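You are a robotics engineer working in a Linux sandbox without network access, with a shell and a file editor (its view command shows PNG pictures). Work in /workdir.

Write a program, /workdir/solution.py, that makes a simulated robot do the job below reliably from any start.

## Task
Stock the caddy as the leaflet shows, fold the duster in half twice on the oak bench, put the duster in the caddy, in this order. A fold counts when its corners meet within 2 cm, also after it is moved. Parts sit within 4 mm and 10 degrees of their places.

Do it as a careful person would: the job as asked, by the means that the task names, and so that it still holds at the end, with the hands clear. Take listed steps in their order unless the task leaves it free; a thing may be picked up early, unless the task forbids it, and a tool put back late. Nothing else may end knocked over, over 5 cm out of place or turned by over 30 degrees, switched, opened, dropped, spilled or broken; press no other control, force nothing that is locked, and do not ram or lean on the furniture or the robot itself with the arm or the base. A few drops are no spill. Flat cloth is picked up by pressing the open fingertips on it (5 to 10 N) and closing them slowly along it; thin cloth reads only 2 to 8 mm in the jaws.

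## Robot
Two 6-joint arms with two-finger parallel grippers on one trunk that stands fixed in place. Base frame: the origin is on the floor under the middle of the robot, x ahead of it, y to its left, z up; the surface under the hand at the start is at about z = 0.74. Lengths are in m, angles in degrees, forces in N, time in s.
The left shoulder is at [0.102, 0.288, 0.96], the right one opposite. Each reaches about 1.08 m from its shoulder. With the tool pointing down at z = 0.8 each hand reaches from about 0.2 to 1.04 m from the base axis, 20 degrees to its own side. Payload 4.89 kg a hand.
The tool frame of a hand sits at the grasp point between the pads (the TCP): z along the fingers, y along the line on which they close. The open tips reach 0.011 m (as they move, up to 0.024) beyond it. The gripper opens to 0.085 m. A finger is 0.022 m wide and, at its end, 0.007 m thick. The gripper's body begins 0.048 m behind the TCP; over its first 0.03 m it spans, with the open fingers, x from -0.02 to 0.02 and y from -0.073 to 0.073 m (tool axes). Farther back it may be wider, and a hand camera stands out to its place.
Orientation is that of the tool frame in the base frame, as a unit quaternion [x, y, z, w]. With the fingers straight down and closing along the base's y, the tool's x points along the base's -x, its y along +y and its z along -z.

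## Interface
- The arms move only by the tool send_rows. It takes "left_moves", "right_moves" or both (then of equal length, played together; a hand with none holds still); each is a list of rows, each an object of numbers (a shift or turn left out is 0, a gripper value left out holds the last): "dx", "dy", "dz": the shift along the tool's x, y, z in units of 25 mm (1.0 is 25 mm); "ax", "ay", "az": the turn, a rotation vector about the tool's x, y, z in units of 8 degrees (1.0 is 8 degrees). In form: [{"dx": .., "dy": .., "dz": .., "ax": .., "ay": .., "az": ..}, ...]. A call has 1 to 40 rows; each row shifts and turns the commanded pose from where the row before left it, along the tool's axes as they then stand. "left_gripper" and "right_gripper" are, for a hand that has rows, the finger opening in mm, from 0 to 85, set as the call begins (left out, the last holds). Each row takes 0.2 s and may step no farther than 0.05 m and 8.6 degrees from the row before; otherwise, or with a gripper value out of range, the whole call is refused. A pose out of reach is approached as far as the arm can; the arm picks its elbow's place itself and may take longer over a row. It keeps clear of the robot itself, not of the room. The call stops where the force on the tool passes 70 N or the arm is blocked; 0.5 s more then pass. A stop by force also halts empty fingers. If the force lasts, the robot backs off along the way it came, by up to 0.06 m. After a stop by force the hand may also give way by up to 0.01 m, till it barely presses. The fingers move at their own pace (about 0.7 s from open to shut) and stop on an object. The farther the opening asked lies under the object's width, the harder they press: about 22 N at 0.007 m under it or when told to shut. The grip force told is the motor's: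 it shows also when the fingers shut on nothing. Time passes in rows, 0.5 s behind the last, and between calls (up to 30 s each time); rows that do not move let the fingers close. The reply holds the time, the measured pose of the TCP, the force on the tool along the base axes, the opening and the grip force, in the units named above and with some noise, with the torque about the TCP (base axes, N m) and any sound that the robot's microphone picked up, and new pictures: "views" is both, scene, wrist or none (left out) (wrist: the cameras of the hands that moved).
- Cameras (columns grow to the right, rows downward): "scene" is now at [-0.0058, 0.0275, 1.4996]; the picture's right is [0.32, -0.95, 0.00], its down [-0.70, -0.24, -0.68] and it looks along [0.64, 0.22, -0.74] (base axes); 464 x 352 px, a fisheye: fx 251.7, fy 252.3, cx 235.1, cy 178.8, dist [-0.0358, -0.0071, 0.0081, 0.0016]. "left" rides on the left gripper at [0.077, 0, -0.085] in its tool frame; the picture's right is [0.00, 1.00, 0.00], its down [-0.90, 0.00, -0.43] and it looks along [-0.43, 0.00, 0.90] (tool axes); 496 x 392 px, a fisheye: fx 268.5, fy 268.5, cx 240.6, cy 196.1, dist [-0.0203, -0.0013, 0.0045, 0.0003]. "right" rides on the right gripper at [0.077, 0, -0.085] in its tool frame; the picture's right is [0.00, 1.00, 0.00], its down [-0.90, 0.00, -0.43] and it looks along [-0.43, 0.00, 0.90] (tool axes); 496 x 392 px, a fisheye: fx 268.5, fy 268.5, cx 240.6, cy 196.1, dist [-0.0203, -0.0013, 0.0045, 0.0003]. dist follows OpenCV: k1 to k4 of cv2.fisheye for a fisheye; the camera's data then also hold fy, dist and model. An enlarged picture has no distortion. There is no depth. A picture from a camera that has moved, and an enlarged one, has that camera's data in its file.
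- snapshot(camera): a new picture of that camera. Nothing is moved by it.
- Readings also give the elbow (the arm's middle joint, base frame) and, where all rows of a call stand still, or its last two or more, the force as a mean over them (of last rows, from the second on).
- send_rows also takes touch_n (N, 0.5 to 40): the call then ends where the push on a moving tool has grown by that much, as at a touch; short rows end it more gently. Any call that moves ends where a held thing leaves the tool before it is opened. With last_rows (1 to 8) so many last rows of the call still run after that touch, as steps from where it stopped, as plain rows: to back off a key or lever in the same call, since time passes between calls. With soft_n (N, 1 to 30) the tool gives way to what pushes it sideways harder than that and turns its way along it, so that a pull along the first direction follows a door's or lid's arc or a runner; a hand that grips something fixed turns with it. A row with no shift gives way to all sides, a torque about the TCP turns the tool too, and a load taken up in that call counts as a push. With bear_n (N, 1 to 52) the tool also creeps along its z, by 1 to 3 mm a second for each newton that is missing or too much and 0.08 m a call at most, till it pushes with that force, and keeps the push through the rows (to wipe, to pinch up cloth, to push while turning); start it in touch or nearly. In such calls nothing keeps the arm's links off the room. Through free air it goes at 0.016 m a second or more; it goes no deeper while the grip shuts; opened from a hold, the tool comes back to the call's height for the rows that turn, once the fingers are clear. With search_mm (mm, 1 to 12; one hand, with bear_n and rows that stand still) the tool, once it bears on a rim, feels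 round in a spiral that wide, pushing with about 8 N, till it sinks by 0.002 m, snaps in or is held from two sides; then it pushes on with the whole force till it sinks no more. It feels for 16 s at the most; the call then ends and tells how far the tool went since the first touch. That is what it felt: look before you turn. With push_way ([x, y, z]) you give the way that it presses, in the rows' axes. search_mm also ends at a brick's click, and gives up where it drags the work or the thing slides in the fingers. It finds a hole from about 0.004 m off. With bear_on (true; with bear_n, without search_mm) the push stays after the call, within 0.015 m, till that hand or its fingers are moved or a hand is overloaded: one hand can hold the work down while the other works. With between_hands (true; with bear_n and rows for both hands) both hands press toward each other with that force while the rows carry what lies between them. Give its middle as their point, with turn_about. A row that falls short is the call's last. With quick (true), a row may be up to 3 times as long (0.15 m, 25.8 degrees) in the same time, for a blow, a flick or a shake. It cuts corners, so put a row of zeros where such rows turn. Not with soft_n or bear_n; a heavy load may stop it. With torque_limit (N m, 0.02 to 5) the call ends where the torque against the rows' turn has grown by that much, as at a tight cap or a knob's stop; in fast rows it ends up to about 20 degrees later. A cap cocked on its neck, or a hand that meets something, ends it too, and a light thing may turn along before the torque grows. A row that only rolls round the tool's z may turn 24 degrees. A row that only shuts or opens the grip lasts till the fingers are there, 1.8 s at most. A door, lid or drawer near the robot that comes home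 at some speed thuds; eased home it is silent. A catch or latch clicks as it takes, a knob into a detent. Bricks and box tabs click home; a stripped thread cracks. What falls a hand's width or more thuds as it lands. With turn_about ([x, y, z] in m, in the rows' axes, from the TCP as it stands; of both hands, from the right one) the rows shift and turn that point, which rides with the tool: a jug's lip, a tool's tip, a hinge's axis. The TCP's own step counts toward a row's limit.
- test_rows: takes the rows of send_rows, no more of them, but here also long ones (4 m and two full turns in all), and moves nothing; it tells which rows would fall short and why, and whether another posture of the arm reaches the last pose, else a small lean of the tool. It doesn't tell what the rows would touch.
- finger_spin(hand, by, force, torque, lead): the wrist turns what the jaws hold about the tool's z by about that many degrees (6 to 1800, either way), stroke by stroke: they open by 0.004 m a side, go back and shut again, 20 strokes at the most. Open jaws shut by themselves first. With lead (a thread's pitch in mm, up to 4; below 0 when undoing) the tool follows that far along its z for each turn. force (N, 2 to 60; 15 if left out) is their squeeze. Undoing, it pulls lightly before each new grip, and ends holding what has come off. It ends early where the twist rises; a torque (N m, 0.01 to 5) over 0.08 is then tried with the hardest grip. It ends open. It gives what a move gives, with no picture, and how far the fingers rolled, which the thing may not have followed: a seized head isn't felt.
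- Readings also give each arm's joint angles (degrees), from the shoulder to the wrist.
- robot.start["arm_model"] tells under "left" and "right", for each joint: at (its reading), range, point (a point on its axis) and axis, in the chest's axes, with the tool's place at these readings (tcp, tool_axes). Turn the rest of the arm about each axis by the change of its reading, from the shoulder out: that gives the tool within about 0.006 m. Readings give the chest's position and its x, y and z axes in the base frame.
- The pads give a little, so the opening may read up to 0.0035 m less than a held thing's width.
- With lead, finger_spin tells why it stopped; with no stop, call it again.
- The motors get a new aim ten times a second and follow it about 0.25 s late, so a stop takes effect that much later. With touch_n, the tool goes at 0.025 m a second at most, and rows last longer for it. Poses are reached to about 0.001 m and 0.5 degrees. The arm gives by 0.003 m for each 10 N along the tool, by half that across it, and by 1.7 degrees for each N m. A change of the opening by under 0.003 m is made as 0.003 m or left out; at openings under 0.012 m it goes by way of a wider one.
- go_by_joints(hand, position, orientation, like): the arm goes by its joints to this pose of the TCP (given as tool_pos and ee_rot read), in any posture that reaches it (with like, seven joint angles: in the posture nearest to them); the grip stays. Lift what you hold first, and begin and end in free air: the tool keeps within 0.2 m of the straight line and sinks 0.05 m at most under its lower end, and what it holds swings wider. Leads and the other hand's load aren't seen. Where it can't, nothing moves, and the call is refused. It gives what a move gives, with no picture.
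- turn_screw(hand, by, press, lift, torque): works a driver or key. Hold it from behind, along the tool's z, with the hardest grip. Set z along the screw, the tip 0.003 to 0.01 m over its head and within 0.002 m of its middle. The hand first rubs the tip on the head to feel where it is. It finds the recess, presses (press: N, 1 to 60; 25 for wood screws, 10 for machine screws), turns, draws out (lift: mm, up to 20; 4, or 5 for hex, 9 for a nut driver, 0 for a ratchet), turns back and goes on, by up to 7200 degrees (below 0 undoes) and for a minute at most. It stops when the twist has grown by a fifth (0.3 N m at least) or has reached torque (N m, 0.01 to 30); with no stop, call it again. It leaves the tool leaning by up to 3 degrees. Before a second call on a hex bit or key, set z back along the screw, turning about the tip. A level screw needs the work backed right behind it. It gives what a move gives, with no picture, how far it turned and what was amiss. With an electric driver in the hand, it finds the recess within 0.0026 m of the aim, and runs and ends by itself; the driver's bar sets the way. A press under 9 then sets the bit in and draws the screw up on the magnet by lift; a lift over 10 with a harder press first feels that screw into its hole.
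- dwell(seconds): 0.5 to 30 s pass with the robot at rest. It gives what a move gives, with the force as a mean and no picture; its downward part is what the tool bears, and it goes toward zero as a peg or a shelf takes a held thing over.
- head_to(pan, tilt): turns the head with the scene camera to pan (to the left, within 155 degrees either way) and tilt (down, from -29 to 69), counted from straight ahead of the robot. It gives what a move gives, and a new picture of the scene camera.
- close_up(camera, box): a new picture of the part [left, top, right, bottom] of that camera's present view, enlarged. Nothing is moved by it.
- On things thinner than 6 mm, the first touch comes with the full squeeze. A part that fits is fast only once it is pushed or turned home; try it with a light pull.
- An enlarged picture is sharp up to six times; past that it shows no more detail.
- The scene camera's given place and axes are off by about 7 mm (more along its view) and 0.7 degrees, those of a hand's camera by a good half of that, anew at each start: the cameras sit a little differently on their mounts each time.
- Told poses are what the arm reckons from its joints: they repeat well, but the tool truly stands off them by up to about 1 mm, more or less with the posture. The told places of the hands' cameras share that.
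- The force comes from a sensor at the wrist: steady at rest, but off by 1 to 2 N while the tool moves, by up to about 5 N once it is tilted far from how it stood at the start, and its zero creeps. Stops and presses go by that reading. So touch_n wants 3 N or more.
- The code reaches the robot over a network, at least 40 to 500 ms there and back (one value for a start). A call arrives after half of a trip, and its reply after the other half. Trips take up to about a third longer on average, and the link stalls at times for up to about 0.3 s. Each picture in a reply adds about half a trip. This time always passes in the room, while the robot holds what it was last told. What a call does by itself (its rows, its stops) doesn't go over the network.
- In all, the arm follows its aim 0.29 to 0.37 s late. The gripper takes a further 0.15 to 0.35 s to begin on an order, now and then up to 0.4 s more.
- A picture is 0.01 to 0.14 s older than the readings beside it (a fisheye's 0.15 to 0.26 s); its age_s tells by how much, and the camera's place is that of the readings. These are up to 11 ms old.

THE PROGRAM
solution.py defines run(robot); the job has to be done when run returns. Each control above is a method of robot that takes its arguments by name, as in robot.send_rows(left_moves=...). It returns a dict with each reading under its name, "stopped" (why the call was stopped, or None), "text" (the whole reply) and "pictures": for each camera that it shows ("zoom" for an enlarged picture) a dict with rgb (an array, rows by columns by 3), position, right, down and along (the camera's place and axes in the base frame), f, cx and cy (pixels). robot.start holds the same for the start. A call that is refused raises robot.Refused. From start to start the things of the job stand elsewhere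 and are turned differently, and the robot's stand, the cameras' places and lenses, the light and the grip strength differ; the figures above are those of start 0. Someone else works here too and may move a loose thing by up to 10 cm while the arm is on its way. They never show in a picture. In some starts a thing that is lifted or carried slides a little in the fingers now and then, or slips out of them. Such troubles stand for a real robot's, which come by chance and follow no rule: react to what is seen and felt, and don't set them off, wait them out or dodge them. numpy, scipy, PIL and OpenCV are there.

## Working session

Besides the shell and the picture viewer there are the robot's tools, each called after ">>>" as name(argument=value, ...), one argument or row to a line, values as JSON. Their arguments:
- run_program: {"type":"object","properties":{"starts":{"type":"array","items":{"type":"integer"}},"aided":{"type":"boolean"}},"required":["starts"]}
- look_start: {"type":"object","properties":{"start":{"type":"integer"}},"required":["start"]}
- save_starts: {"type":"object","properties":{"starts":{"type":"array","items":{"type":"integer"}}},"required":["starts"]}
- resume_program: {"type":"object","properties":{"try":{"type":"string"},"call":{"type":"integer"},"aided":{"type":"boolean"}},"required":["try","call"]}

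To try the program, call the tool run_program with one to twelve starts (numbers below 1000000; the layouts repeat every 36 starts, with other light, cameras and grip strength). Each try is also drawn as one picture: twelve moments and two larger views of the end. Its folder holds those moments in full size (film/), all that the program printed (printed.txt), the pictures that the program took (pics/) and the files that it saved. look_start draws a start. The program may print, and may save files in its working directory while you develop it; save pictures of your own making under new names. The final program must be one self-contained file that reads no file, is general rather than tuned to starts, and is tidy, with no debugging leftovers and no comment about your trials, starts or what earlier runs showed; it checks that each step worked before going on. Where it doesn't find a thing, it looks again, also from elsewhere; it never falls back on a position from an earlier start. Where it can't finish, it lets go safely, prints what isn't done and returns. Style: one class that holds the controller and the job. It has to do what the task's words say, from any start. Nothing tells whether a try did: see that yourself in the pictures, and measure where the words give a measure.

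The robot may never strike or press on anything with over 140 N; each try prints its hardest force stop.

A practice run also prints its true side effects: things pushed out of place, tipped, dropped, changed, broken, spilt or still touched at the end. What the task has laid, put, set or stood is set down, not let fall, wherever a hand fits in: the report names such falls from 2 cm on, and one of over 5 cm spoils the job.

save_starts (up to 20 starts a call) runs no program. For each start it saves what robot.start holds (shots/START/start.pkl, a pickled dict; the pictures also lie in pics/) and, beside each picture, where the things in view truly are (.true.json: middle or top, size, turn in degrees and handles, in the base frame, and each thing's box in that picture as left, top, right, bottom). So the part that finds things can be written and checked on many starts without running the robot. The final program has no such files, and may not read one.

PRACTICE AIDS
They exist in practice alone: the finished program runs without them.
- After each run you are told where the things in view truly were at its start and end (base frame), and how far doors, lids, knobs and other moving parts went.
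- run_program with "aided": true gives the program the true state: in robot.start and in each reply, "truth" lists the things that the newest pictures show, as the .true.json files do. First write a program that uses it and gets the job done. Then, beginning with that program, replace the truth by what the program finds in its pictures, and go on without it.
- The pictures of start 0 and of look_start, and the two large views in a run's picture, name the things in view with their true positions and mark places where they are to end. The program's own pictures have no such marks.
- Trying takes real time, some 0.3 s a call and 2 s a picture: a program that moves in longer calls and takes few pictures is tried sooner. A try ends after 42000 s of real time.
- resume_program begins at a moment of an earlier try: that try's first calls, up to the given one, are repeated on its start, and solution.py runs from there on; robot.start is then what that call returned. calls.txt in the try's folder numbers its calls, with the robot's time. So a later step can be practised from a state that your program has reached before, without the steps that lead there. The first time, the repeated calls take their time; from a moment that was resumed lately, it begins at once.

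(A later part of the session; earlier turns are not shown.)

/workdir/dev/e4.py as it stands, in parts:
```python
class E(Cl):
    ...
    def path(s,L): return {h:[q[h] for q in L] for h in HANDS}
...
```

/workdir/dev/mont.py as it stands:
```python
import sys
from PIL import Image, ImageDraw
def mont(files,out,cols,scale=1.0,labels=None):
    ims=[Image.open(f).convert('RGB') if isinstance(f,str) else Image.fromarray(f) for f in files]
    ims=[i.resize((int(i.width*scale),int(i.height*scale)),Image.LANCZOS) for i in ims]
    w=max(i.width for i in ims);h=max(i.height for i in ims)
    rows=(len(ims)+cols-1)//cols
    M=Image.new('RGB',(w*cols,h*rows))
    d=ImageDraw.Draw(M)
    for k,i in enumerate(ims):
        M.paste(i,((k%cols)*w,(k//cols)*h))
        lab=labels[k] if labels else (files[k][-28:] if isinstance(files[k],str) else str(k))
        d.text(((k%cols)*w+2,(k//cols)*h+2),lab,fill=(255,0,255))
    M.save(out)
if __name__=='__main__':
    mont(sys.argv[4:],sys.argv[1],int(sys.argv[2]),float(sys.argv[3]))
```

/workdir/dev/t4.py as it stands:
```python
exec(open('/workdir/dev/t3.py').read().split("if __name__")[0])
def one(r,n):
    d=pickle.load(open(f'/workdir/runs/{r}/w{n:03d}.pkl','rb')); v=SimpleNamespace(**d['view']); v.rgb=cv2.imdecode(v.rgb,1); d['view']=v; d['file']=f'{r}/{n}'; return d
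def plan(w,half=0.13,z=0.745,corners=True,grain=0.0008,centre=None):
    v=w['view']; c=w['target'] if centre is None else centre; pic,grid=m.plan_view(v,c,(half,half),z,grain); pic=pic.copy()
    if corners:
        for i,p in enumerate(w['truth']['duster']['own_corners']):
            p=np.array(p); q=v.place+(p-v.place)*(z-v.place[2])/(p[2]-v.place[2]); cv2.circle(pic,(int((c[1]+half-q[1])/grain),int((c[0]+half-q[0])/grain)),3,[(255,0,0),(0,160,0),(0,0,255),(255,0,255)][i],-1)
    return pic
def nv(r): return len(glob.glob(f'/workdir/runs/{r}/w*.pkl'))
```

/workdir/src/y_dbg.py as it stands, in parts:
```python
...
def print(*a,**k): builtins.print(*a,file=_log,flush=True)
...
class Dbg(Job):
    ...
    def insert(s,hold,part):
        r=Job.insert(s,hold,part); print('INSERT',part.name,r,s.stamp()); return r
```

>>> run_program(
  starts=[116,117,122,124,140,142,154,168,184,185,193,214],
  aided=true,
)

```text
start 116: the program ran to its end; ended at 871 s after 513 calls; force stops 0; side effects: none; picture: runs/045_start116/film.png
truly, at the start (base frame, m): stubby brush middle [0.528, 0.537, 0.786], turned 50.0 degrees; air puffer middle [0.572, 0.336, 0.761], turned 5.0 degrees; cleaner bottle middle [0.675, 0.351, 0.754], turned 4.0 degrees; swab tube middle [0.49, 0.469, 0.783], turned 165.0 degrees; duster middle [0.618, 0.153, 0.762], its own corners [[0.561, 0.091, 0.752], [0.531, 0.193, 0.741], [0.643, 0.113, 0.79], [0.689, 0.073, 0.741]], 19% lying open; oak bench top [0.678, 0.13, 0.74], turned -90.0 degrees; caddy top [0.521, -0.175, 0.746], turned -90.0 degrees; cleaning job board middle [0.548, 0.465, 0.744], turned -90.0 degrees; caddy middle [0.548, -0.175, 0.755], turned -90.0 degrees; leaflet middle [0.802, 0.177, 0.873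], turned -93.0 degrees
truly, at the end (base frame, m): stubby brush middle [0.65, -0.101, 0.791], turned 23.0 degrees; air puffer middle [0.651, -0.153, 0.8], turned 59.0 degrees; cleaner bottle middle [0.65, -0.207, 0.79], turned -169.0 degrees; swab tube middle [0.65, -0.255, 0.788], turned 154.0 degrees; duster middle [0.507, -0.181, 0.752], its own corners [[0.428, -0.116, 0.747], [0.456, -0.109, 0.747], [0.424, -0.114, 0.761], [0.425, -0.106, 0.754]], 27% lying open; oak bench top [0.678, 0.13, 0.74], turned -90.0 degrees; caddy top [0.521, -0.176, 0.746], turned -90.0 degrees; cleaning job board middle [0.548, 0.465, 0.744], turned -90.0 degrees

start 117: the program ran to its end; ended at 968 s after 534 calls; force stops 0; side effects: none; picture: runs/045_start117/film.png
truly, at the start (base frame, m): stubby brush middle [0.659, 0.195, 0.752], turned 180.0 degrees; air puffer middle [0.654, 0.305, 0.795], turned 57.0 degrees; cleaner bottle middle [0.558, 0.201, 0.754], turned 2.0 degrees; swab tube middle [0.433, 0.262, 0.783], turned 98.0 degrees; duster middle [0.592, 0.032, 0.761], its own corners [[0.512, -0.005, 0.741], [0.499, 0.084, 0.741], [0.596, 0.001, 0.781], [0.633, -0.048, 0.741]], 21% lying open; oak bench top [0.678, -0.02, 0.74], turned -90.0 degrees; caddy top [0.521, -0.325, 0.746], turned -90.0 degrees; cleaning job board middle [0.548, 0.315, 0.744], turned -90.0 degrees; caddy middle [0.548, -0.325, 0.755], turned -90.0 degrees; leaflet middle [0.844, 0.063, 0.873], turned -93.0 degrees
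truly, at the end (base frame, m): stubby brush middle [0.65, -0.249, 0.791], turned -75.0 degrees; air puffer middle [0.65, -0.301, 0.8], turned -69.0 degrees; cleaner bottle middle [0.65, -0.355, 0.79], turned 88.0 degrees; swab tube middle [0.65, -0.404, 0.788], turned -5.0 degrees; duster middle [0.512, -0.325, 0.75], its own corners [[0.427, -0.253, 0.75], [0.464, -0.247, 0.747], [0.439, -0.25, 0.747], [0.432, -0.246, 0.747]], 28% lying open; oak bench top [0.678, -0.02, 0.74], turned -90.0 degrees; caddy top [0.521, -0.325, 0.746], turned -90.0 degrees; cleaning job board middle [0.548, 0.315, 0.744], turned -90.0 degrees; caddy middle [0.548, -0.325, 0.755], turned -90.0 degrees
truly, parts that move: door lever turns from 0 (shut) to 40 (open) degrees: -0 at the start, -0 to -0 on the way, -0 at the end

start 122: the program ran to its end; ended at 1439 s after 688 calls; force stops 0; side effects: none; picture: runs/045_start122/film.png
truly, at the start (base frame, m): stubby brush middle [0.528, 0.395, 0.786], turned -60.0 degrees; air puffer middle [0.636, 0.39, 0.795], turned 160.0 degrees; cleaner bottle middle [0.815, 0.394, 0.754], turned 90.0 degrees; swab tube middle [0.555, 0.347, 0.783], turned -6.0 degrees; duster middle [0.695, 0.109, 0.759], its own corners [[0.634, 0.093, 0.741], [0.598, 0.156, 0.741], [0.695, 0.086, 0.774], [0.718, 0.04, 0.741]], 20% lying open; oak bench top [0.778, 0.08, 0.74], turned -90.0 degrees; caddy top [0.621, -0.225, 0.746], turned -90.0 degrees; caddy middle [0.648, -0.225, 0.755], turned -90.0 degrees; cleaning job board middle [0.648, 0.415, 0.744], turned -90.0 degrees; leaflet middle [0.923, 0.061, 0.873], turned -86.0 degrees
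truly, at the end (base frame, m): stubby brush middle [0.751, -0.152, 0.791], turned -24.0 degrees; air puffer middle [0.752, -0.203, 0.8], turned 147.0 degrees; cleaner bottle middle [0.751, -0.258, 0.79], turned -3.0 degrees; swab tube middle [0.751, -0.306, 0.788], turned 1.0 degrees; duster middle [0.626, 0.152, 0.754], its own corners [[0.579, 0.215, 0.743], [0.613, 0.309, 0.741], [0.551, 0.175, 0.741], [0.649, -0.045, 0.741]], 37% lying open; oak bench top [0.778, 0.08, 0.74], turned -90.0 degrees; caddy top [0.622, -0.226, 0.746], turned -90.0 degrees; caddy middle [0.649, -0.227, 0.755], turned -90.0 degrees; leaflet middle [0.923, 0.061, 0.873], turned -86.0 degrees
truly, parts that move: door lever turns from 0 (shut) to 40 (open) degrees: -0 at the start, -0 to -0 on the way, -0 at the end

start 124: the program ran to its end; ended at 1302 s after 741 calls; force stops 0; side effects: none; picture: runs/045_start124/film.png
truly, at the start (base frame, m): stubby brush middle [0.658, 0.366, 0.786], turned -165.0 degrees; air puffer middle [0.795, 0.353, 0.761], turned -57.0 degrees; cleaner bottle middle [0.63, 0.204, 0.754], turned -180.0 degrees; swab tube middle [0.59, 0.306, 0.783], turned -77.0 degrees; duster middle [0.626, 0.029, 0.762], its own corners [[0.571, -0.007, 0.741], [0.544, 0.078, 0.743], [0.606, 0.006, 0.792], [0.704, -0.039, 0.744]], 20% lying open; oak bench top [0.728, -0.02, 0.74], turned -90.0 degrees; caddy top [0.571, -0.325, 0.746], turned -90.0 degrees; cleaning job board middle [0.598, 0.315, 0.744], turned -90.0 degrees; caddy middle [0.598, -0.325, 0.755], turned -90.0 degrees; leaflet middle [0.894, -0.029, 0.873], turned -84.0 degrees
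truly, at the end (base frame, m): stubby brush middle [0.7, -0.248, 0.791], turned 174.0 degrees; air puffer middle [0.7, -0.3, 0.8], turned -59.0 degrees; cleaner bottle middle [0.701, -0.355, 0.79], turned -116.0 degrees; swab tube middle [0.701, -0.402, 0.788], turned 169.0 degrees; duster middle [0.568, -0.325, 0.75], its own corners [[0.505, -0.248, 0.747], [0.499, -0.251, 0.763], [0.495, -0.244, 0.749], [0.495, -0.246, 0.748]], 27% lying open; oak bench top [0.728, -0.02, 0.74], turned -90.0 degrees; caddy top [0.571, -0.325, 0.746], turned -90.0 degrees; cleaning job board middle [0.598, 0.315, 0.744], turned -90.0 degrees; caddy middle [0.598, -0.325, 0.755], turned -90.0 degrees
truly, parts that move: door lever turns from 0 (shut) to 40 (open) degrees: -0 at the start, -0 to -0 on the way, -0 at the end

start 140: the program ran to its end; ended at 876 s after 531 calls; force stops 0; side effects: none; picture: runs/045_start140/film.png
truly, at the start (base frame, m): stubby brush middle [0.759, 0.378, 0.752], turned -108.0 degrees; air puffer middle [0.475, 0.509, 0.795], turned -154.0 degrees; cleaner bottle middle [0.507, 0.423, 0.785], turned -124.0 degrees; swab tube middle [0.581, 0.51, 0.783], turned -35.0 degrees; duster middle [0.645, 0.172, 0.759], its own corners [[0.595, 0.13, 0.741], [0.547, 0.207, 0.742], [0.634, 0.152, 0.78], [0.736, 0.114, 0.748]], 20% lying open; oak bench top [0.728, 0.13, 0.74], turned -90.0 degrees; caddy top [0.571, -0.175, 0.746], turned -90.0 degrees; cleaning job board middle [0.598, 0.465, 0.744], turned -90.0 degrees; caddy middle [0.598, -0.175, 0.755], turned -90.0 degrees
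truly, at the end (base frame, m): stubby brush middle [0.7, -0.098, 0.791], turned -163.0 degrees; air puffer middle [0.7, -0.15, 0.8], turned 177.0 degrees; cleaner bottle middle [0.701, -0.203, 0.79], turned -127.0 degrees; swab tube middle [0.701, -0.252, 0.788], turned -172.0 degrees; duster middle [0.56, -0.174, 0.751], its own corners [[0.478, -0.1, 0.754], [0.511, -0.096, 0.747], [0.486, -0.101, 0.747], [0.484, -0.099, 0.753]], 27% lying open; oak bench top [0.728, 0.13, 0.74], turned -90.0 degrees; caddy top [0.572, -0.175, 0.746], turned -90.0 degrees; cleaning job board middle [0.598, 0.465, 0.744], turned -90.0 degrees
truly, parts that move: door lever turns from 0 (shut) to 40 (open) degrees: -0 at the start, -0 to -0 on the way, -0 at the end

start 142: the program ran to its end; ended at 1193 s after 675 calls; force stops 0; side effects: duster is still touched; picture: runs/045_start142/film.png
truly, at the start (base frame, m): stubby brush middle [0.665, 0.318, 0.786], turned 171.0 degrees; air puffer middle [0.471, 0.326, 0.761], turned -81.0 degrees; cleaner bottle middle [0.748, 0.296, 0.785], turned -105.0 degrees; swab tube middle [0.616, 0.304, 0.783], turned -176.0 degrees; duster middle [0.676, -0.06, 0.76], its own corners [[0.623, -0.116, 0.741], [0.58, -0.017, 0.741], [0.688, -0.099, 0.795], [0.734, -0.141, 0.741]], 20% lying open; oak bench top [0.778, -0.07, 0.74], turned -90.0 degrees; caddy top [0.621, -0.375, 0.746], turned -90.0 degrees; cleaning job board middle [0.648, 0.265, 0.744], turned -90.0 degrees; caddy middle [0.648, -0.375, 0.755], turned -90.0 degrees
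truly, at the end (base frame, m): stubby brush middle [0.752, -0.3, 0.791], turned 122.0 degrees; air puffer middle [0.751, -0.352, 0.8], turned -27.0 degrees; cleaner bottle middle [0.75, -0.406, 0.79], turned 152.0 degrees; swab tube middle [0.75, -0.454, 0.788], turned 72.0 degrees; duster middle [0.643, -0.033, 0.84], its own corners [[0.648, -0.191, 0.778], [0.629, -0.18, 0.777], [0.673, 0.119, 0.775], [0.673, 0.118, 0.773]], 10% lying open; oak bench top [0.778, -0.07, 0.74], turned -90.0 degrees; caddy top [0.622, -0.375, 0.746], turned -90.0 degrees; cleaning job board middle [0.648, 0.265, 0.744], turned -90.0 degrees; caddy middle [0.649, -0.375, 0.755], turned -90.0 degrees; leaflet middle [0.968, -0.076, 0.873], turned -93.0 degrees
truly, parts that move: door lever turns from 0 (shut) to 40 (open) degrees: -0 at the start, -0 to -0 on the way, -0 at the end

start 154: the program ran to its end; ended at 1252 s after 635 calls; force stops 0; side effects: none; picture: runs/045_start154/film.png
truly, at the start (base frame, m): stubby brush middle [0.641, 0.329, 0.786], turned 164.0 degrees; air puffer middle [0.499, 0.374, 0.795], turned -80.0 degrees; cleaner bottle middle [0.718, 0.204, 0.754], turned -176.0 degrees; swab tube middle [0.591, 0.322, 0.783], turned 78.0 degrees; duster middle [0.707, 0.038, 0.759], its own corners [[0.647, 0.012, 0.741], [0.61, 0.086, 0.741], [0.733, -0.01, 0.77], [0.723, -0.045, 0.746]], 20% lying open; oak bench top [0.728, -0.02, 0.74], turned -90.0 degrees; caddy top [0.571, -0.325, 0.746], turned -90.0 degrees; cleaning job board middle [0.598, 0.315, 0.744], turned -90.0 degrees; caddy middle [0.598, -0.325, 0.755], turned -90.0 degrees; leaflet middle [0.905, -0.042, 0.873], turned -95.0 degrees
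truly, at the end (base frame, m): stubby brush middle [0.701, -0.252, 0.791], turned 150.0 degrees; air puffer middle [0.7, -0.303, 0.8], turned 168.0 degrees; cleaner bottle middle [0.7, -0.358, 0.79], turned -2.0 degrees; swab tube middle [0.7, -0.406, 0.788], turned -37.0 degrees; duster middle [0.473, 0.009, 0.744], its own corners [[0.549, 0.086, 0.743], [0.547, 0.08, 0.741], [0.547, 0.078, 0.75], [0.549, 0.083, 0.75]], 27% lying open; oak bench top [0.728, -0.02, 0.74], turned -90.0 degrees; caddy top [0.571, -0.327, 0.746], turned -90.0 degrees; cleaning job board middle [0.598, 0.315, 0.744], turned -90.0 degrees; caddy middle [0.598, -0.327, 0.755], turned -90.0 degrees

start 168: the program ran to its end; ended at 1301 s after 742 calls; force stops 0; side effects: none; picture: runs/045_start168/film.png
truly, at the start (base frame, m): stubby brush middle [0.498, 0.35, 0.786], turned -149.0 degrees; air puffer middle [0.622, 0.478, 0.795], turned 73.0 degrees; cleaner bottle middle [0.463, 0.451, 0.785], turned 104.0 degrees; swab tube middle [0.419, 0.306, 0.749], turned 174.0 degrees; duster middle [0.534, 0.086, 0.762], its own corners [[0.478, 0.055, 0.741], [0.43, 0.119, 0.742], [0.558, 0.047, 0.795], [0.578, -0.001, 0.741]], 21% lying open; oak bench top [0.678, 0.08, 0.74], turned -90.0 degrees; caddy top [0.521, -0.225, 0.746], turned -90.0 degrees; cleaning job board middle [0.548, 0.415, 0.744], turned -90.0 degrees; caddy middle [0.548, -0.225, 0.755], turned -90.0 degrees; leaflet middle [0.836, 0.104, 0.873], turned -86.0 degrees
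truly, at the end (base frame, m): stubby brush middle [0.65, -0.148, 0.791], turned 103.0 degrees; air puffer middle [0.65, -0.2, 0.8], turned 50.0 degrees; cleaner bottle middle [0.651, -0.255, 0.79], turned -22.0 degrees; swab tube middle [0.651, -0.302, 0.788], turned 25.0 degrees; duster middle [0.538, 0.122, 0.743], its own corners [[0.387, 0.28, 0.741], [0.401, -0.03, 0.741], [0.685, -0.033, 0.741], [0.667, 0.265, 0.741]], 86% lying open; oak bench top [0.678, 0.08, 0.74], turned -90.0 degrees; caddy top [0.521, -0.225, 0.746], turned -90.0 degrees; leaflet middle [0.836, 0.104, 0.873], turned -86.0 degrees; cleaning job board middle [0.548, 0.415, 0.744], turned -90.0 degrees
truly, parts that move: door lever turns from 0 (shut) to 40 (open) degrees: -0 at the start, -0 to -0 on the way, -0 at the end

start 184: the program ran to its end; ended at 808 s after 495 calls; force stops 0; side effects: none; picture: runs/045_start184/film.png
truly, at the start (base frame, m): stubby brush middle [0.639, 0.45, 0.786], turned -144.0 degrees; air puffer middle [0.513, 0.48, 0.795], turned -8.0 degrees; cleaner bottle middle [0.668, 0.387, 0.785], turned 97.0 degrees; swab tube middle [0.597, 0.461, 0.783], turned 119.0 degrees; duster middle [0.718, 0.129, 0.762], its own corners [[0.663, 0.102, 0.741], [0.637, 0.184, 0.741], [0.799, 0.139, 0.741], [0.748, 0.027, 0.741]], 22% lying open; caddy top [0.621, -0.175, 0.746], turned -90.0 degrees; cleaning job board middle [0.623, 0.431, 0.744], turned -103.0 degrees; caddy middle [0.648, -0.175, 0.755], turned -90.0 degrees
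truly, at the end (base frame, m): stubby brush middle [0.75, -0.102, 0.791], turned 128.0 degrees; air puffer middle [0.75, -0.154, 0.8], turned -29.0 degrees; cleaner bottle middle [0.75, -0.208, 0.79], turned -21.0 degrees; swab tube middle [0.75, -0.256, 0.788], turned -10.0 degrees; duster middle [0.621, -0.179, 0.75], its own corners [[0.535, -0.106, 0.747], [0.55, -0.106, 0.748], [0.557, -0.109, 0.747], [0.538, -0.109, 0.751]], 26% lying open; oak bench top [0.778, 0.13, 0.74], turned -90.0 degrees; caddy top [0.621, -0.177, 0.746], turned -90.0 degrees; cleaning job board middle [0.623, 0.431, 0.744], turned -103.0 degrees

start 185: the program ran to its end; ended at 1002 s after 861 calls; force stops 0; side effects: care puffer is still touched; picture: runs/045_start185/film.png
truly, at the start (base frame, m): stubby brush middle [0.577, 0.311, 0.786], turned -43.0 degrees; air puffer middle [0.426, 0.362, 0.795], turned 84.0 degrees; cleaner bottle middle [0.454, 0.432, 0.785], turned 13.0 degrees; swab tube middle [0.665, 0.39, 0.783], turned 20.0 degrees; duster middle [0.619, 0.037, 0.759], its own corners [[0.56, -0.011, 0.741], [0.527, 0.083, 0.741], [0.69, 0.0, 0.741], [0.666, -0.058, 0.741]], 22% lying open; oak bench top [0.678, 0.03, 0.74], turned -90.0 degrees; caddy top [0.521, -0.275, 0.746], turned -90.0 degrees; cleaning job board middle [0.548, 0.365, 0.744], turned -90.0 degrees; caddy middle [0.548, -0.275, 0.755], turned -90.0 degrees; leaflet middle [0.851, 0.035, 0.873], turned -96.0 degrees
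truly, at the end (base frame, m): stubby brush middle [0.65, -0.2, 0.791], turned -52.0 degrees; air puffer middle [0.528, -0.145, 0.831], turned 23.0 degrees; cleaner bottle middle [0.454, 0.432, 0.785], turned 13.0 degrees; swab tube middle [0.665, 0.39, 0.783], turned 20.0 degrees; duster middle [0.619, 0.037, 0.759], its own corners [[0.56, -0.011, 0.741], [0.527, 0.083, 0.741], [0.69, 0.0, 0.741], [0.666, -0.058, 0.741]], 22% lying open; oak bench top [0.678, 0.03, 0.74], turned -90.0 degrees; caddy top [0.521, -0.276, 0.746], turned -90.0 degrees; caddy middle [0.548, -0.276, 0.755], turned -90.0 degrees; cleaning job board middle [0.548, 0.365, 0.744], turned -90.0 degrees; leaflet middle [0.851, 0.035, 0.873], turned -96.0 degrees

start 193: the program ran to its end; ended at 1032 s after 581 calls; force stops 0; side effects: none; picture: runs/045_start193/film.png
truly, at the start (base frame, m): stubby brush middle [0.537, 0.244, 0.786], turned -151.0 degrees; air puffer middle [0.497, 0.119, 0.761], turned -23.0 degrees; cleaner bottle middle [0.43, 0.313, 0.785], turned 53.0 degrees; swab tube middle [0.387, 0.247, 0.749], turned -93.0 degrees; duster middle [0.571, -0.045, 0.763], its own corners [[0.525, -0.095, 0.741], [0.488, -0.007, 0.741], [0.573, -0.06, 0.797], [0.589, -0.136, 0.741]], 19% lying open; oak bench top [0.678, -0.07, 0.74], turned -90.0 degrees; caddy top [0.521, -0.375, 0.746], turned -90.0 degrees; cleaning job board middle [0.548, 0.265, 0.744], turned -90.0 degrees; caddy middle [0.548, -0.375, 0.755], turned -90.0 degrees; leaflet middle [0.837, 0.036, 0.873], turned -95.0 degrees
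truly, at the end (base frame, m): stubby brush middle [0.647, -0.3, 0.791], turned -146.0 degrees; air puffer middle [0.648, -0.352, 0.8], turned -32.0 degrees; cleaner bottle middle [0.649, -0.405, 0.79], turned -51.0 degrees; swab tube middle [0.649, -0.454, 0.788], turned -4.0 degrees; duster middle [0.515, -0.388, 0.76], its own corners [[0.431, -0.301, 0.747], [0.555, -0.472, 0.753], [0.405, -0.377, 0.776], [0.428, -0.293, 0.749]], 28% lying open; oak bench top [0.678, -0.07, 0.74], turned -90.0 degrees; caddy top [0.519, -0.376, 0.746], turned -90.0 degrees; caddy middle [0.546, -0.376, 0.755], turned -90.0 degrees; cleaning job board middle [0.548, 0.265, 0.744], turned -90.0 degrees

start 214: the program ran to its end; ended at 1083 s after 573 calls; force stops 0; side effects: none; picture: runs/045_start214/film.png
truly, at the start (base frame, m): stubby brush middle [0.665, 0.318, 0.786], turned 171.0 degrees; air puffer middle [0.471, 0.326, 0.761], turned -81.0 degrees; cleaner bottle middle [0.748, 0.296, 0.785], turned -105.0 degrees; swab tube middle [0.616, 0.304, 0.783], turned -176.0 degrees; duster middle [0.676, -0.06, 0.76], its own corners [[0.623, -0.116, 0.741], [0.58, -0.017, 0.741], [0.688, -0.099, 0.795], [0.734, -0.141, 0.741]], 20% lying open; oak bench top [0.778, -0.07, 0.74], turned -90.0 degrees; caddy top [0.621, -0.375, 0.746], turned -90.0 degrees; cleaning job board middle [0.648, 0.265, 0.744], turned -90.0 degrees; caddy middle [0.648, -0.375, 0.755], turned -90.0 degrees; leaflet middle [0.968, -0.076, 0.873], turned -93.0 degrees
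truly, at the end (base frame, m): stubby brush middle [0.749, -0.299, 0.791], turned 67.0 degrees; air puffer middle [0.749, -0.35, 0.8], turned -27.0 degrees; cleaner bottle middle [0.749, -0.404, 0.79], turned 154.0 degrees; swab tube middle [0.749, -0.453, 0.788], turned 71.0 degrees; duster middle [0.61, -0.372, 0.751], its own corners [[0.537, -0.3, 0.747], [0.529, -0.297, 0.752], [0.524, -0.301, 0.755], [0.561, -0.294, 0.747]], 28% lying open; oak bench top [0.778, -0.07, 0.74], turned -90.0 degrees; caddy top [0.62, -0.374, 0.746], turned -90.0 degrees; caddy middle [0.647, -0.374, 0.755], turned -90.0 degrees
truly, parts that move: door lever turns from 0 (shut) to 40 (open) degrees: -0 at the start, -0 to -0 on the way, -0 at the end
```

```bash
cd /workdir
cat > dev/cs.py <<'E'
import sys,glob,re
for pat in sys.argv[1:]:
  for p in sorted(glob.glob(f'/workdir/runs/{pat}*')):
    L=[l.rstrip() for l in open(p+'/log.txt')]; print('==',p.split('/')[-1]); on=False; ns=0
    for i,l in enumerate(L):
        if l.startswith(('STOCKED','STATE')): on=True; print(l)
        if l.startswith('SURVEY'): ns+=1
        if l.startswith(('TROUBLE','Folding','DONE','missing','Traceback')) or (on and l.startswith(('SHORT','STOP','TOUCH2','SOUND','JUT'))): print(l[:170])
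        if l.startswith('MEASURE'):
            t=L[i+1] if 'TRUE' in L[i+1] else ''
            d=re.search(r'13 (\[.*?\])',t); print(re.sub(r' gaps .*','',l)[8:],'| TRUE',d and d.group(1),'n',ns,re.search(r't \d+ .*',t).group(0) if t else '')
E
python dev/cs.py 045_
```

```text
== 045_start116
STOCKED t 589 real 679 c 384 w 155
STOP c 409 stopped in row 1 (left hand): the held thing left the tool; the commanded pose is now the measured one
TOUCH2 c 430 {'left': ([-0.2, -31.0, -0.7], [-0.1, -1.8, -0.5]), 'right': ([-0.3, 30.7, 0.0], [0.5, 1.4, -0.1])} stopped in row 4 (left hand): the force on the tool chang
first_fold edges [155.5, 313.9, 161.1, 314.2] stray 5.6 | TRUE [11, 308, 11, 313, 315, 306] n 5 t 761 real 1112 c 455 w 163
JUT [0.022  0.0223] 0.019
second_fold edges [159.1, 155.6, 159.5, 160.4] stray 2.9 | TRUE [18, 13, 12, 11, 11, 15] n 6 t 813 real 1237 c 485 w 167
JUT [0.0215 0.0125] 0.013223652528313696
stow edges [158.2, 164.9, 157.3, 164.2] stray 4.8 | TRUE [29, 35, 11, 13, 15, 32] n 7 t 864 real 1374 c 510 w 168
DONE t 864 real 1374 c 510 w 168
missing []
== 045_start117
STOCKED t 622 real 715 c 388 w 162
TOUCH2 c 434 {'left': ([0.9, -23.2, -0.1], [0.0, -0.8, -0.9]), 'right': ([0.4, 22.8, 0.7], [0.2, 1.4, -0.6])} stopped in row 5 (left hand): the force on the tool changed 
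TOUCH2 c 451 {'left': ([-0.8, -24.7, -0.3], [-0.1, -2.1, -1.2]), 'right': ([-1.3, 23.3, 0.2], [0.3, 2.2, 0.5])} stopped in row 4 (left hand): the force on the tool change
first_fold edges [155.1, 316.8, 157.8, 315.5] stray 4.4 | TRUE [315, 19, 315, 9, 314, 317] n 6 t 852 real 1269 c 476 w 171
JUT [0.024 0.025] 0.019
second_fold edges [160.3, 157.5, 158.8, 156.8] stray 4.1 | TRUE [18, 21, 3, 10, 7, 22] n 7 t 906 real 1412 c 506 w 175
JUT [0.0195 0.0155] 0.017890824008894936
stow edges [156.3, 163.2, 158.4, 169.4] stray 6.8 | TRUE [38, 25, 8, 9, 13, 32] n 8 t 962 real 1556 c 531 w 176
DONE t 962 real 1556 c 531 w 176
missing []
== 045_start122
STOCKED t 838 real 882 c 477 w 197
TOUCH2 c 506 {'left': ([0.6, -27.9, 0.3], [0.0, -1.3, -0.8]), 'right': ([0.1, 27.9, 0.2], [-0.1, 2.2, -1.7])} stopped in row 10 (right hand): the force on the tool change
TOUCH2 c 523 {'left': ([0.2, -23.7, -0.2], [0.2, -1.2, -1.0]), 'right': ([0.5, 24.5, -0.1], [-0.6, 2.3, -1.5])} stopped in row 6 (left hand): the force on the tool change
TOUCH2 c 557 {'left': ([0.7, -51.6, 0.3], [-0.2, 0.1, -0.9]), 'right': ([0.4, 52.6, 0.9], [0.0, 1.3, -1.9])} stopped in row 5 (left hand): the force on the tool changed b
TOUCH2 c 574 {'left': ([0.1, -30.4, -0.2], [0.2, 0.0, -0.5]), 'right': ([0.5, 29.6, 0.4], [0.0, 0.6, -1.5])} stopped in row 4 (right hand): the force on the tool changed 
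TOUCH2 c 619 {'left': ([-0.5, -39.9, -0.4], [-0.1, -0.3, -0.3]), 'right': ([0.4, 39.5, 0.5], [0.4, 2.2, -1.2])} stopped in row 4 (left hand): the force on the tool change
TOUCH2 c 653 {'left': ([-0.5, -63.6, -0.1], [-0.1, -0.6, -0.7]), 'right': ([-0.2, 63.9, 0.6], [0.3, 2.1, -1.2])} stopped in row 5 (left hand): the force on the tool chang
TROUBLE 'time cap'
== 045_start124
STOCKED t 765 real 819 c 516 w 214
TOUCH2 c 545 {'left': ([-1.0, -58.7, -0.2], [0.8, -0.7, 0.2]), 'right': ([0.2, 57.4, 0.6], [0.0, 0.0, 0.2])} stopped in row 6 (right hand): the force on the tool changed 
TOUCH2 c 579 {'left': ([-0.2, -7.8, -0.6], [0.2, -1.5, 0.5]), 'right': ([0.3, 6.9, 0.1], [-0.2, 1.0, -0.2])} stopped in row 6 (right hand): the force on the tool changed 
TOUCH2 c 596 {'left': ([-1.1, -40.4, -0.7], [0.2, -0.4, 0.4]), 'right': ([-0.1, 40.2, 0.7], [-0.3, -0.4, -0.4])} stopped in row 6 (right hand): the force on the tool chan
TOUCH2 c 613 {'left': ([1.2, -36.8, 0.8], [0.4, -1.9, 0.4]), 'right': ([-0.5, 35.0, -0.9], [-0.6, 1.2, -0.5])} stopped in row 5 (left hand): the force on the tool changed
TOUCH2 c 658 {'left': ([0.8, -21.9, 0.6], [0.2, -0.4, 0.7]), 'right': ([0.9, 22.6, 0.3], [-0.2, 0.4, -0.3])} stopped in row 6 (right hand): the force on the tool changed 
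first_fold edges [155.3, 310.0, 158.5, 318.8] stray 10.3 | TRUE [310, 16, 316, 25, 325, 301] n 11 t 1192 real 1885 c 683 w 228
JUT [0.02   0.0228] 0.019
second_fold edges [163.3, 156.5, 157.3, 163.8] stray 3.8 | TRUE [24, 14, 8, 12, 16, 21] n 12 t 1243 real 1998 c 713 w 232
JUT [0.0255 0.0225] 0.019
stow edges [160.0, 158.6, 158.3, 161.7] stray 4.4 | TRUE [17, 16, 2, 10, 11, 16] n 13 t 1296 real 2128 c 738 w 233
DONE t 1296 real 2128 c 738 w 233
missing []
== 045_start140
STOCKED t 549 real 614 c 383 w 156
TOUCH2 c 429 {'left': ([0.2, -13.8, 0.0], [0.3, -2.2, -0.2]), 'right': ([0.3, 14.1, 0.2], [-0.2, 2.5, -0.1])} stopped in row 7 (right hand): the force on the tool changed
TOUCH2 c 446 {'left': ([0.7, -24.8, 0.2], [0.2, -1.2, -0.4]), 'right': ([-0.9, 24.7, 0.4], [-0.2, 2.0, -0.1])} stopped in row 3 (right hand): the force on the tool change
first_fold edges [157.3, 317.3, 158.8, 315.4] stray 6.3 | TRUE [313, 9, 314, 8, 317, 310] n 6 t 768 real 1160 c 471 w 165
JUT [0.021  0.0227] 0.019
second_fold edges [159.2, 156.7, 161.8, 159.3] stray 3.6 | TRUE [16, 15, 11, 7, 7, 17] n 7 t 819 real 1293 c 503 w 170
JUT [0.0205 0.0195] 0.019
stow edges [154.2, 161.1, 159.3, 168.9] stray 4.7 | TRUE [34, 25, 7, 6, 11, 28] n 8 t 870 real 1422 c 528 w 171
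DONE t 870 real 1422 c 528 w 171
missing []
== 045_start142
STOCKED t 592 real 680 c 429 w 176
SHORT c 435 {'left': [-0.01, 0.0, -0.0]}
TOUCH2 c 483 {'left': ([-0.5, -27.1, -0.2], [-0.3, -1.7, -0.5]), 'right': ([-0.4, 25.4, 0.1], [-0.2, 0.5, 0.6])} stopped in row 5 (right hand): the force on the tool chan
TOUCH2 c 500 {'left': ([0.2, -26.5, 0.8], [0.0, -2.5, -0.5]), 'right': ([0.3, 24.1, 0.8], [0.2, 1.8, 1.3])} stopped in row 5 (left hand): the force on the tool changed by
TOUCH2 c 517 {'left': ([1.2, -50.6, 1.1], [0.1, -2.8, -0.6]), 'right': ([-0.2, 49.9, 0.3], [0.3, 1.6, 0.5])} stopped in row 3 (left hand): the force on the tool changed b
TOUCH2 c 534 {'left': ([-0.4, -40.3, 0.2], [0.5, -0.7, 0.1]), 'right': ([-1.1, 41.9, 0.7], [0.7, 0.2, 0.8])} stopped in row 5 (left hand): the force on the tool changed b
TOUCH2 c 580 {'left': ([-0.1, -8.2, 0.6], [-0.2, -2.9, -0.5]), 'right': ([0.1, 7.4, 0.0], [0.3, 3.5, 0.9])} stopped in row 6 (left hand): the force on the tool changed by
TOUCH2 c 626 {'left': ([-0.2, -31.5, -0.3], [-1.3, -1.5, -0.2]), 'right': ([0.5, 33.2, -0.3], [-0.1, 0.8, 1.1])} stopped in row 4 (left hand): the force on the tool chang
TOUCH2 c 660 {'left': ([-0.3, -21.9, -0.2], [-0.2, -2.6, -0.1]), 'right': ([-0.2, 21.5, 1.0], [-0.4, 2.7, 1.2])} stopped in row 6 (left hand): the force on the tool chang
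TROUBLE 'time cap'
== 045_start154
STOCKED t 651 real 690 c 403 w 162
TOUCH2 c 432 {'left': ([2.2, -49.7, 0.2], [0.2, -0.6, -0.5]), 'right': ([0.1, 51.3, -0.4], [0.8, 0.1, 0.0])} stopped in row 4 (left hand): the force on the tool changed b
TOUCH2 c 449 {'left': ([-1.9, -35.6, -0.5], [0.7, -1.6, 0.1]), 'right': ([0.8, 32.8, 0.6], [1.0, 1.4, 0.0])} stopped in row 5 (right hand): the force on the tool changed 
TOUCH2 c 466 {'left': ([1.5, -55.2, 0.8], [0.8, -1.9, -0.1]), 'right': ([0.0, 54.6, -0.9], [0.1, 2.5, -0.3])} stopped in row 4 (left hand): the force on the tool changed 
TOUCH2 c 483 {'left': ([0.6, -33.4, 0.8], [0.6, -1.7, -0.1]), 'right': ([-0.7, 35.8, -0.7], [1.6, 2.1, 0.0])} stopped in row 6 (right hand): the force on the tool changed
TOUCH2 c 500 {'left': ([0.7, -42.3, 0.8], [0.3, -0.7, 0.3]), 'right': ([1.7, 42.5, 0.7], [0.7, 0.8, 0.1])} stopped in row 6 (right hand): the force on the tool changed by
TOUCH2 c 546 {'left': ([0.2, -41.2, 0.6], [0.6, -0.4, 0.1]), 'right': ([0.1, 42.5, 0.8], [0.4, -0.2, 0.4])} stopped in row 6 (right hand): the force on the tool changed b
TOUCH2 c 563 {'left': ([-0.4, -43.0, 0.5], [-0.2, -0.8, 0.0]), 'right': ([-0.5, 41.1, 0.4], [1.1, 1.2, -0.4])} stopped in row 4 (right hand): the force on the tool change
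TOUCH2 c 580 {'left': ([0.9, -27.2, -1.1], [0.3, -1.8, 0.2]), 'right': ([1.7, 26.6, 0.0], [0.6, 1.3, -0.2])} stopped in row 4 (right hand): the force on the tool changed 
first_fold edges [155.2, 314.1, 160.5, 319.5] stray 5.6 | TRUE [7, 316, 7, 314, 317, 313] n 13 t 1191 real 2084 c 605 w 178
JUT [0.021  0.0218] 0.019
second_fold edges [158.6, 159.6, 161.0, 159.7] stray 4.5 | TRUE [7, 9, 5, 8, 11, 10] n 14 t 1242 real 2196 c 633 w 181
JUT [0.0175 0.0175] 0.019
TROUBLE 'time cap'
== 045_start168
STOCKED t 700 real 808 c 486 w 205
TOUCH2 c 515 {'left': ([0.1, -45.3, 0.8], [0.2, -1.7, -0.3]), 'right': ([-0.1, 46.9, 0.1], [0.9, 1.9, -0.8])} stopped in row 5 (right hand): the force on the tool changed
TOUCH2 c 532 {'left': ([-1.1, -47.9, -0.5], [0.1, -1.2, 0.2]), 'right': ([0.4, 46.2, 0.5], [0.8, 1.4, -1.2])} stopped in row 4 (right hand): the force on the tool changed
TOUCH2 c 549 {'left': ([1.4, -41.7, 0.5], [0.1, -1.6, 0.0]), 'right': ([-0.7, 40.1, -0.7], [0.4, 1.3, -0.9])} stopped in row 3 (right hand): the force on the tool changed
TOUCH2 c 566 {'left': ([1.1, -23.1, 0.8], [0.0, -3.1, 0.1]), 'right': ([-0.0, 23.1, 0.2], [0.6, 2.3, -0.7])} stopped in row 3 (left hand): the force on the tool changed b
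first_fold edges [154.3, 315.7, 158.0, 315.8] stray 6.7 | TRUE [11, 314, 11, 312, 315, 311] n 7 t 952 real 1420 c 591 w 215
JUT [0.018 0.023] 0.019
second_fold edges [157.7, 145.5, 165.1, 167.3] stray 8.9 | TRUE [11, 14, 10, 14, 22, 11] n 8 t 1002 real 1537 c 619 w 218
JUT [0.0185 0.0055] 0.002333585740290799
Folding anew: the duster does not jut over the bench's edge as it should.
Folding anew: the duster slipped or could not be carried.
TOUCH2 c 718 {'left': ([0.5, -31.4, 0.7], [-0.5, -1.3, 0.6]), 'right': ([0.1, 30.9, 0.9], [0.6, -0.1, -0.5])} stopped in row 4 (right hand): the force on the tool changed
TOUCH2 c 735 {'left': ([-0.4, -23.0, -1.0], [-0.1, -1.7, -0.1]), 'right': ([0.5, 24.8, 0.5], [0.4, 0.3, -0.5])} stopped in row 4 (left hand): the force on the tool change
TROUBLE 'time cap'
== 045_start184
STOCKED t 485 real 541 c 349 w 146
TOUCH2 c 378 {'left': ([0.4, -46.7, 0.2], [0.4, -0.4, -0.2]), 'right': ([-0.1, 49.2, -0.8], [0.2, 0.7, 0.1])} stopped in row 4 (left hand): the force on the tool changed 
TOUCH2 c 395 {'left': ([-0.1, -41.6, -0.4], [0.7, -1.1, 0.4]), 'right': ([0.6, 42.9, 0.7], [-0.1, 1.7, -0.1])} stopped in row 5 (left hand): the force on the tool changed
TOUCH2 c 412 {'left': ([1.1, -30.7, 0.9], [0.4, -2.4, 0.0]), 'right': ([-0.9, 29.4, 0.0], [-0.1, 2.5, 0.2])} stopped in row 4 (right hand): the force on the tool changed 
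first_fold edges [154.2, 313.9, 160.2, 322.4] stray 5.8 | TRUE [312, 22, 315, 12, 320, 307] n 6 t 704 real 1117 c 437 w 155
JUT [0.025 0.024] 0.019
second_fold edges [160.0, 156.7, 158.4, 156.1] stray 3.6 | TRUE [2, 12, 15, 10, 12, 10] n 7 t 752 real 1240 c 467 w 159
JUT [0.0285 0.0245] 0.019
stow edges [156.0, 159.5, 158.7, 161.9] stray 4.0 | TRUE [15, 8, 19, 6, 22, 13] n 8 t 801 real 1398 c 492 w 160
DONE t 801 real 1398 c 492 w 160
missing []
== 045_start185
TROUBLE 'time cap'
== 045_start193
STOCKED t 508 real 614 c 354 w 152
TOUCH2 c 401 {'left': ([0.7, -29.0, 0.7], [0.0, -2.8, -0.6]), 'right': ([0.3, 28.2, -1.2], [0.4, 2.5, 0.0])} stopped in row 4 (left hand): the force on the tool changed b
TOUCH2 c 418 {'left': ([-1.2, -50.0, -1.2], [0.3, -2.8, 0.2]), 'right': ([-0.2, 51.3, -0.1], [0.3, 1.8, -0.3])} stopped in row 3 (left hand): the force on the tool change
TOUCH2 c 435 {'left': ([-0.1, -43.5, 0.9], [0.1, -4.2, -1.0]), 'right': ([-0.8, 41.9, 0.2], [0.7, 3.5, -0.2])} stopped in row 3 (right hand): the force on the tool change
TOUCH2 c 452 {'left': ([-1.1, -53.7, 0.4], [0.2, -2.5, -0.2]), 'right': ([-0.7, 52.4, -0.6], [0.1, 1.9, -0.4])} stopped in row 5 (left hand): the force on the tool change
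TOUCH2 c 498 {'left': ([1.3, -29.5, 0.6], [-0.1, -3.2, -0.2]), 'right': ([-1.0, 30.4, -0.5], [0.9, 2.1, 0.0])} stopped in row 3 (left hand): the force on the tool changed
first_fold edges [156.9, 313.6, 155.9, 301.7] stray 8.0 | TRUE [19, 306, 15, 312, 311, 308] n 11 t 924 real 1729 c 523 w 166
JUT [0.013  0.0228] 0.014001514441744248
second_fold edges [184.1, 135.8, 156.9, 168.9] stray 10.6 | TRUE [244, 230, 17, 5, 15, 243] n 12 t 974 real 1842 c 553 w 170
JUT [0.0247 0.0177] 0.019
stow edges [193.0, 98.5, 141.4, 168.7] stray 48.1 | TRUE [211, 179, 91, 9, 85, 220] n 13 t 1026 real 1973 c 578 w 171
DONE t 1026 real 1973 c 578 w 171
missing []
== 045_start214
STOCKED t 752 real 791 c 443 w 190
SHORT c 449 {'left': [-0.007, 0.001, -0.0]}
TOUCH2 c 473 {'left': ([-0.3, -3.5, -0.1], [-0.1, -1.8, -0.3]), 'right': ([-0.2, 4.1, -0.1], [0.4, 2.2, -0.8])} stopped in row 9 (left hand): the force on the tool change
TOUCH2 c 490 {'left': ([-0.6, -25.9, -0.2], [0.2, -1.0, 0.0]), 'right': ([0.5, 26.5, -0.2], [-0.1, 1.6, -0.3])} stopped in row 4 (right hand): the force on the tool chang
first_fold edges [158.7, 310.8, 158.2, 313.7] stray 6.6 | TRUE [316, 4, 310, 10, 317, 309] n 5 t 958 real 1275 c 515 w 198
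JUT [0.024  0.0234] 0.019
second_fold edges [160.0, 155.4, 158.4, 155.3] stray 2.9 | TRUE [3, 5, 15, 11, 5, 14] n 6 t 1018 real 1423 c 545 w 202
JUT [0.0195 0.0165] 0.019
stow edges [155.4, 160.8, 159.6, 171.6] stray 5.8 | TRUE [10, 7, 38, 25, 15, 33] n 7 t 1076 real 1559 c 570 w 203
DONE t 1076 real 1559 c 570 w 203
missing []
```

```bash
cd /workdir && for s in 116 117 140 214 124 184; do echo == $s; tac runs/045_start$s/log.txt | grep -v "truth:" | sed -n '1,/MEASURE second_fold/p' | tac | grep -E "TRUE|JAWS|HANG|LAID" | cut -c1-200; done
cat > /tmp/m.py <<'E'
exec(open('/workdir/dev/t4.py').read())
from PIL import Image
import sys; sys.path.insert(0,'/workdir/dev')
from mont import mont
F=[]
for s in (116,117,140,214):
    p=f'/workdir/runs/045_start{s}'; S=sorted(glob.glob(p+'/s[0-9]*.png'))
    F+=[cv2.resize(np.array(Image.open(f).convert('RGB')),(400,360)) for f in (S[-4],S[-2],S[-1])]
    r=p.split('/')[-1]; F.append(cv2.resize(plan(one(r,nv(r)-1),0.13),(360,360)))
mont(F,'/tmp/a.png',4,0.9)
E
python /tmp/m.py
```

```text
== 116
     TRUE [[-26.6, -20.8, 7.0], [-43.6, -27.8, 8.0], [-31.6, -28.8, 2.0], [-35.6, -17.8, 1.0]] d01,12,23,30,02,13 [18, 13, 12, 11, 11, 15] t 813 real 1237 c 485 w 167
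JAWS [[132, 147, -7], [115, 140, -6], [128, 138, -12], [124, 150, -13]] [ 0.3675 -0.0085  0.7544] [0.358  0.1252 0.7545]
JAWS [[132, 147, -31], [115, 140, -31], [128, 139, -36], [124, 149, -37]] [ 0.3675 -0.0087  0.7783] [0.3577 0.1265 0.7782]
JAWS [[144, 151, -19], [125, 147, -17], [142, 143, -23], [139, 153, -23]] [ 0.3394 -0.0084  0.7652] [0.3292 0.1264 0.7625]
HANG [[7, 131, -174], [16, 131, -150], [-7, 125, -175], [-7, 134, -173]] D [26, 34, 9, 14, 15, 33] c 502
LAID [[-132, 127, -41], [-103, 134, -41], [-135, 130, -25], [-134, 137, -31]] D [30, 36, 9, 14, 17, 33] c 504
     TRUE [[-98.6, -274.8, 7.0], [-70.6, -267.8, 7.0], [-102.6, -272.8, 21.0], [-101.6, -264.8, 14.0]] d01,12,23,30,02,13 [29, 35, 11, 13, 15, 32] t 864 real 1374 c 510 w 168
== 117
     TRUE [[-32.2, 64.5, 1.0], [-40.2, 55.5, 14.0], [-30.2, 70.5, 4.0], [-31.2, 73.5, 4.0]] d01,12,23,30,02,13 [18, 21, 3, 10, 7, 22] t 906 real 1412 c 506 w 175
JAWS [[127, 140, -8], [119, 130, 5], [129, 145, -5], [128, 149, -5]] [ 0.3678 -0.0635  0.7488] [0.3642 0.0725 0.7485]
JAWS [[127, 138, -36], [119, 129, -23], [129, 143, -33], [128, 147, -33]] [ 0.3681 -0.0624  0.7772] [0.364  0.0727 0.7774]
JAWS [[151, 137, -21], [127, 140, -7], [142, 150, -18], [152, 146, -18]] [ 0.3396 -0.063   0.7617] [0.335  0.0715 0.7626]
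HANG [[-11, 134, -168], [22, 136, -141], [15, 135, -163], [-7, 142, -167]] D [43, 23, 23, 9, 26, 39] c 523
LAID [[-131, 140, -37], [-94, 146, -40], [-119, 144, -40], [-127, 148, -40]] D [37, 25, 9, 9, 13, 33] c 525
     TRUE [[-100.2, -264.5, 10.0], [-63.2, -258.5, 7.0], [-88.2, -261.5, 7.0], [-95.2, -257.5, 7.0]] d01,12,23,30,02,13 [38, 25, 8, 9, 13, 32] t 962 real 1556 c 531 w 176
== 140
     TRUE [[-32.3, -26.5, 1.0], [-38.3, -30.5, 15.0], [-27.3, -24.5, 6.0], [-36.3, -20.5, 1.0]] d01,12,23,30,02,13 [16, 15, 11, 7, 7, 17] t 819 real 1293 c 503 w 170
JAWS [[126, 136, -5], [120, 132, 9], [131, 138, 0], [122, 142, -5]] [ 0.4189 -0.      0.7457] [0.417  0.1372 0.745 ]
JAWS [[128, 135, -39], [122, 131, -25], [133, 137, -34], [124, 141, -39]] [0.4174 0.0006 0.7798] [0.4171 0.1364 0.7807]
JAWS [[152, 136, -23], [132, 142, -13], [153, 140, -17], [148, 142, -23]] [0.3949 0.0003 0.7638] [0.395  0.1365 0.7668]
HANG [[-9, 136, -166], [19, 142, -140], [15, 137, -164], [-9, 136, -160]] D [39, 25, 24, 6, 24, 35] c 520
LAID [[-132, 142, -34], [-98, 146, -40], [-124, 140, -40], [-126, 142, -35]] D [35, 26, 6, 6, 10, 29] c 522
     TRUE [[-99.3, -262.5, 14.0], [-66.3, -258.5, 7.0], [-91.3, -263.5, 7.0], [-93.3, -261.5, 13.0]] d01,12,23,30,02,13 [34, 25, 7, 6, 11, 28] t 870 real 1422 c 528 w 171
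== 214
     TRUE [[-33.4, 109.7, 4.0], [-31.4, 111.7, 2.0], [-29.4, 107.7, 1.0], [-42.4, 105.7, 8.0]] d01,12,23,30,02,13 [3, 5, 15, 11, 5, 14] t 1018 real 1423 c 545 w 202
JAWS [[125, 143, -3], [127, 145, -5], [129, 141, -6], [116, 139, 1]] [ 0.4676 -0.0704  0.7472] [0.4643 0.0663 0.7477]
JAWS [[126, 144, -34], [128, 146, -36], [130, 142, -37], [117, 140, -30]] [ 0.4673 -0.0705  0.7779] [0.4639 0.0666 0.7772]
JAWS [[147, 146, -18], [150, 146, -21], [152, 142, -21], [130, 148, -15]] [ 0.4381 -0.0701  0.7616] [0.4348 0.0661 0.7619]
HANG [[8, 139, -163], [-8, 141, -167], [-12, 137, -169], [11, 144, -143]] D [17, 6, 35, 21, 21, 31] c 562
LAID [[-121, 142, -40], [-129, 145, -35], [-134, 141, -32], [-97, 148, -40]] D [10, 7, 38, 25, 15, 33] c 564
     TRUE [[-89.4, -263.3, 7.0], [-97.4, -260.3, 12.0], [-102.4, -264.3, 15.0], [-65.4, -257.3, 7.0]] d01,12,23,30,02,13 [10, 7, 38, 25, 15, 33] t 1076 real 1559 c 570 w 203
== 124
     TRUE [[-31.4, 63.1, 6.0], [-53.4, 72.1, 1.0], [-40.4, 76.1, 2.0], [-32.4, 75.1, 3.0]] d01,12,23,30,02,13 [24, 14, 8, 12, 16, 21] t 1243 real 1998 c 713 w 232
JAWS [[129, 135, 3], [106, 144, -2], [120, 148, -1], [128, 147, 0]] [ 0.4164 -0.0604  0.7433] [0.4131 0.0793 0.7433]
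JAWS [[123, 136, -37], [101, 144, -42], [114, 149, -41], [122, 147, -40]] [ 0.4225 -0.0599  0.7831] [0.4189 0.0791 0.7828]
JAWS [[142, 141, -20], [129, 145, -26], [142, 149, -25], [146, 148, -23]] [ 0.3929 -0.0597  0.7673] [0.3902 0.0788 0.768 ]
HANG [[16, 140, -155], [-21, 138, -148], [-5, 147, -158], [5, 144, -160]] D [38, 21, 11, 13, 22, 29] c 730
LAID [[-104, 146, -40], [-110, 143, -24], [-114, 151, -38], [-114, 148, -39]] D [17, 17, 3, 10, 11, 16] c 732
     TRUE [[-71.4, -259.9, 7.0], [-77.4, -262.9, 23.0], [-81.4, -255.9, 9.0], [-81.4, -257.9, 8.0]] d01,12,23,30,02,13 [17, 16, 2, 10, 11, 16] t 1296 real 2128 c 738 w 233
== 184
     TRUE [[-42.3, -0.2, 10.0], [-44.3, -0.2, 11.0], [-43.3, -12.2, 9.0], [-47.3, -0.2, 1.0]] d01,12,23,30,02,13 [2, 12, 15, 10, 12, 10] t 752 real 1240 c 467 w 159
JAWS [[119, 149, 8], [117, 149, 9], [118, 137, 7], [114, 149, -1]] [ 0.4657 -0.0192  0.7422] [0.4618 0.1169 0.7426]
JAWS [[113, 150, -36], [112, 150, -34], [112, 138, -37], [108, 150, -44]] [ 0.472  -0.0196  0.785 ] [0.4671 0.1176 0.7853]
JAWS [[141, 147, -19], [139, 148, -19], [132, 143, -20], [136, 148, -28]] [ 0.443  -0.0194  0.7689] [0.4385 0.1174 0.7681]
HANG [[11, 138, -159], [12, 142, -157], [10, 136, -151], [-16, 138, -159]] D [5, 9, 27, 27, 8, 28] c 484
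LAID [[-125, 139, -41], [-111, 140, -40], [-103, 137, -41], [-123, 137, -37]] D [14, 9, 20, 5, 22, 13] c 486
     TRUE [[-92.3, -236.2, 7.0], [-77.3, -236.2, 8.0], [-70.3, -239.2, 7.0], [-89.3, -239.2, 11.0]] d01,12,23,30,02,13 [15, 8, 19, 6, 22, 13] t 801 real 1398 c 492 w 160
```

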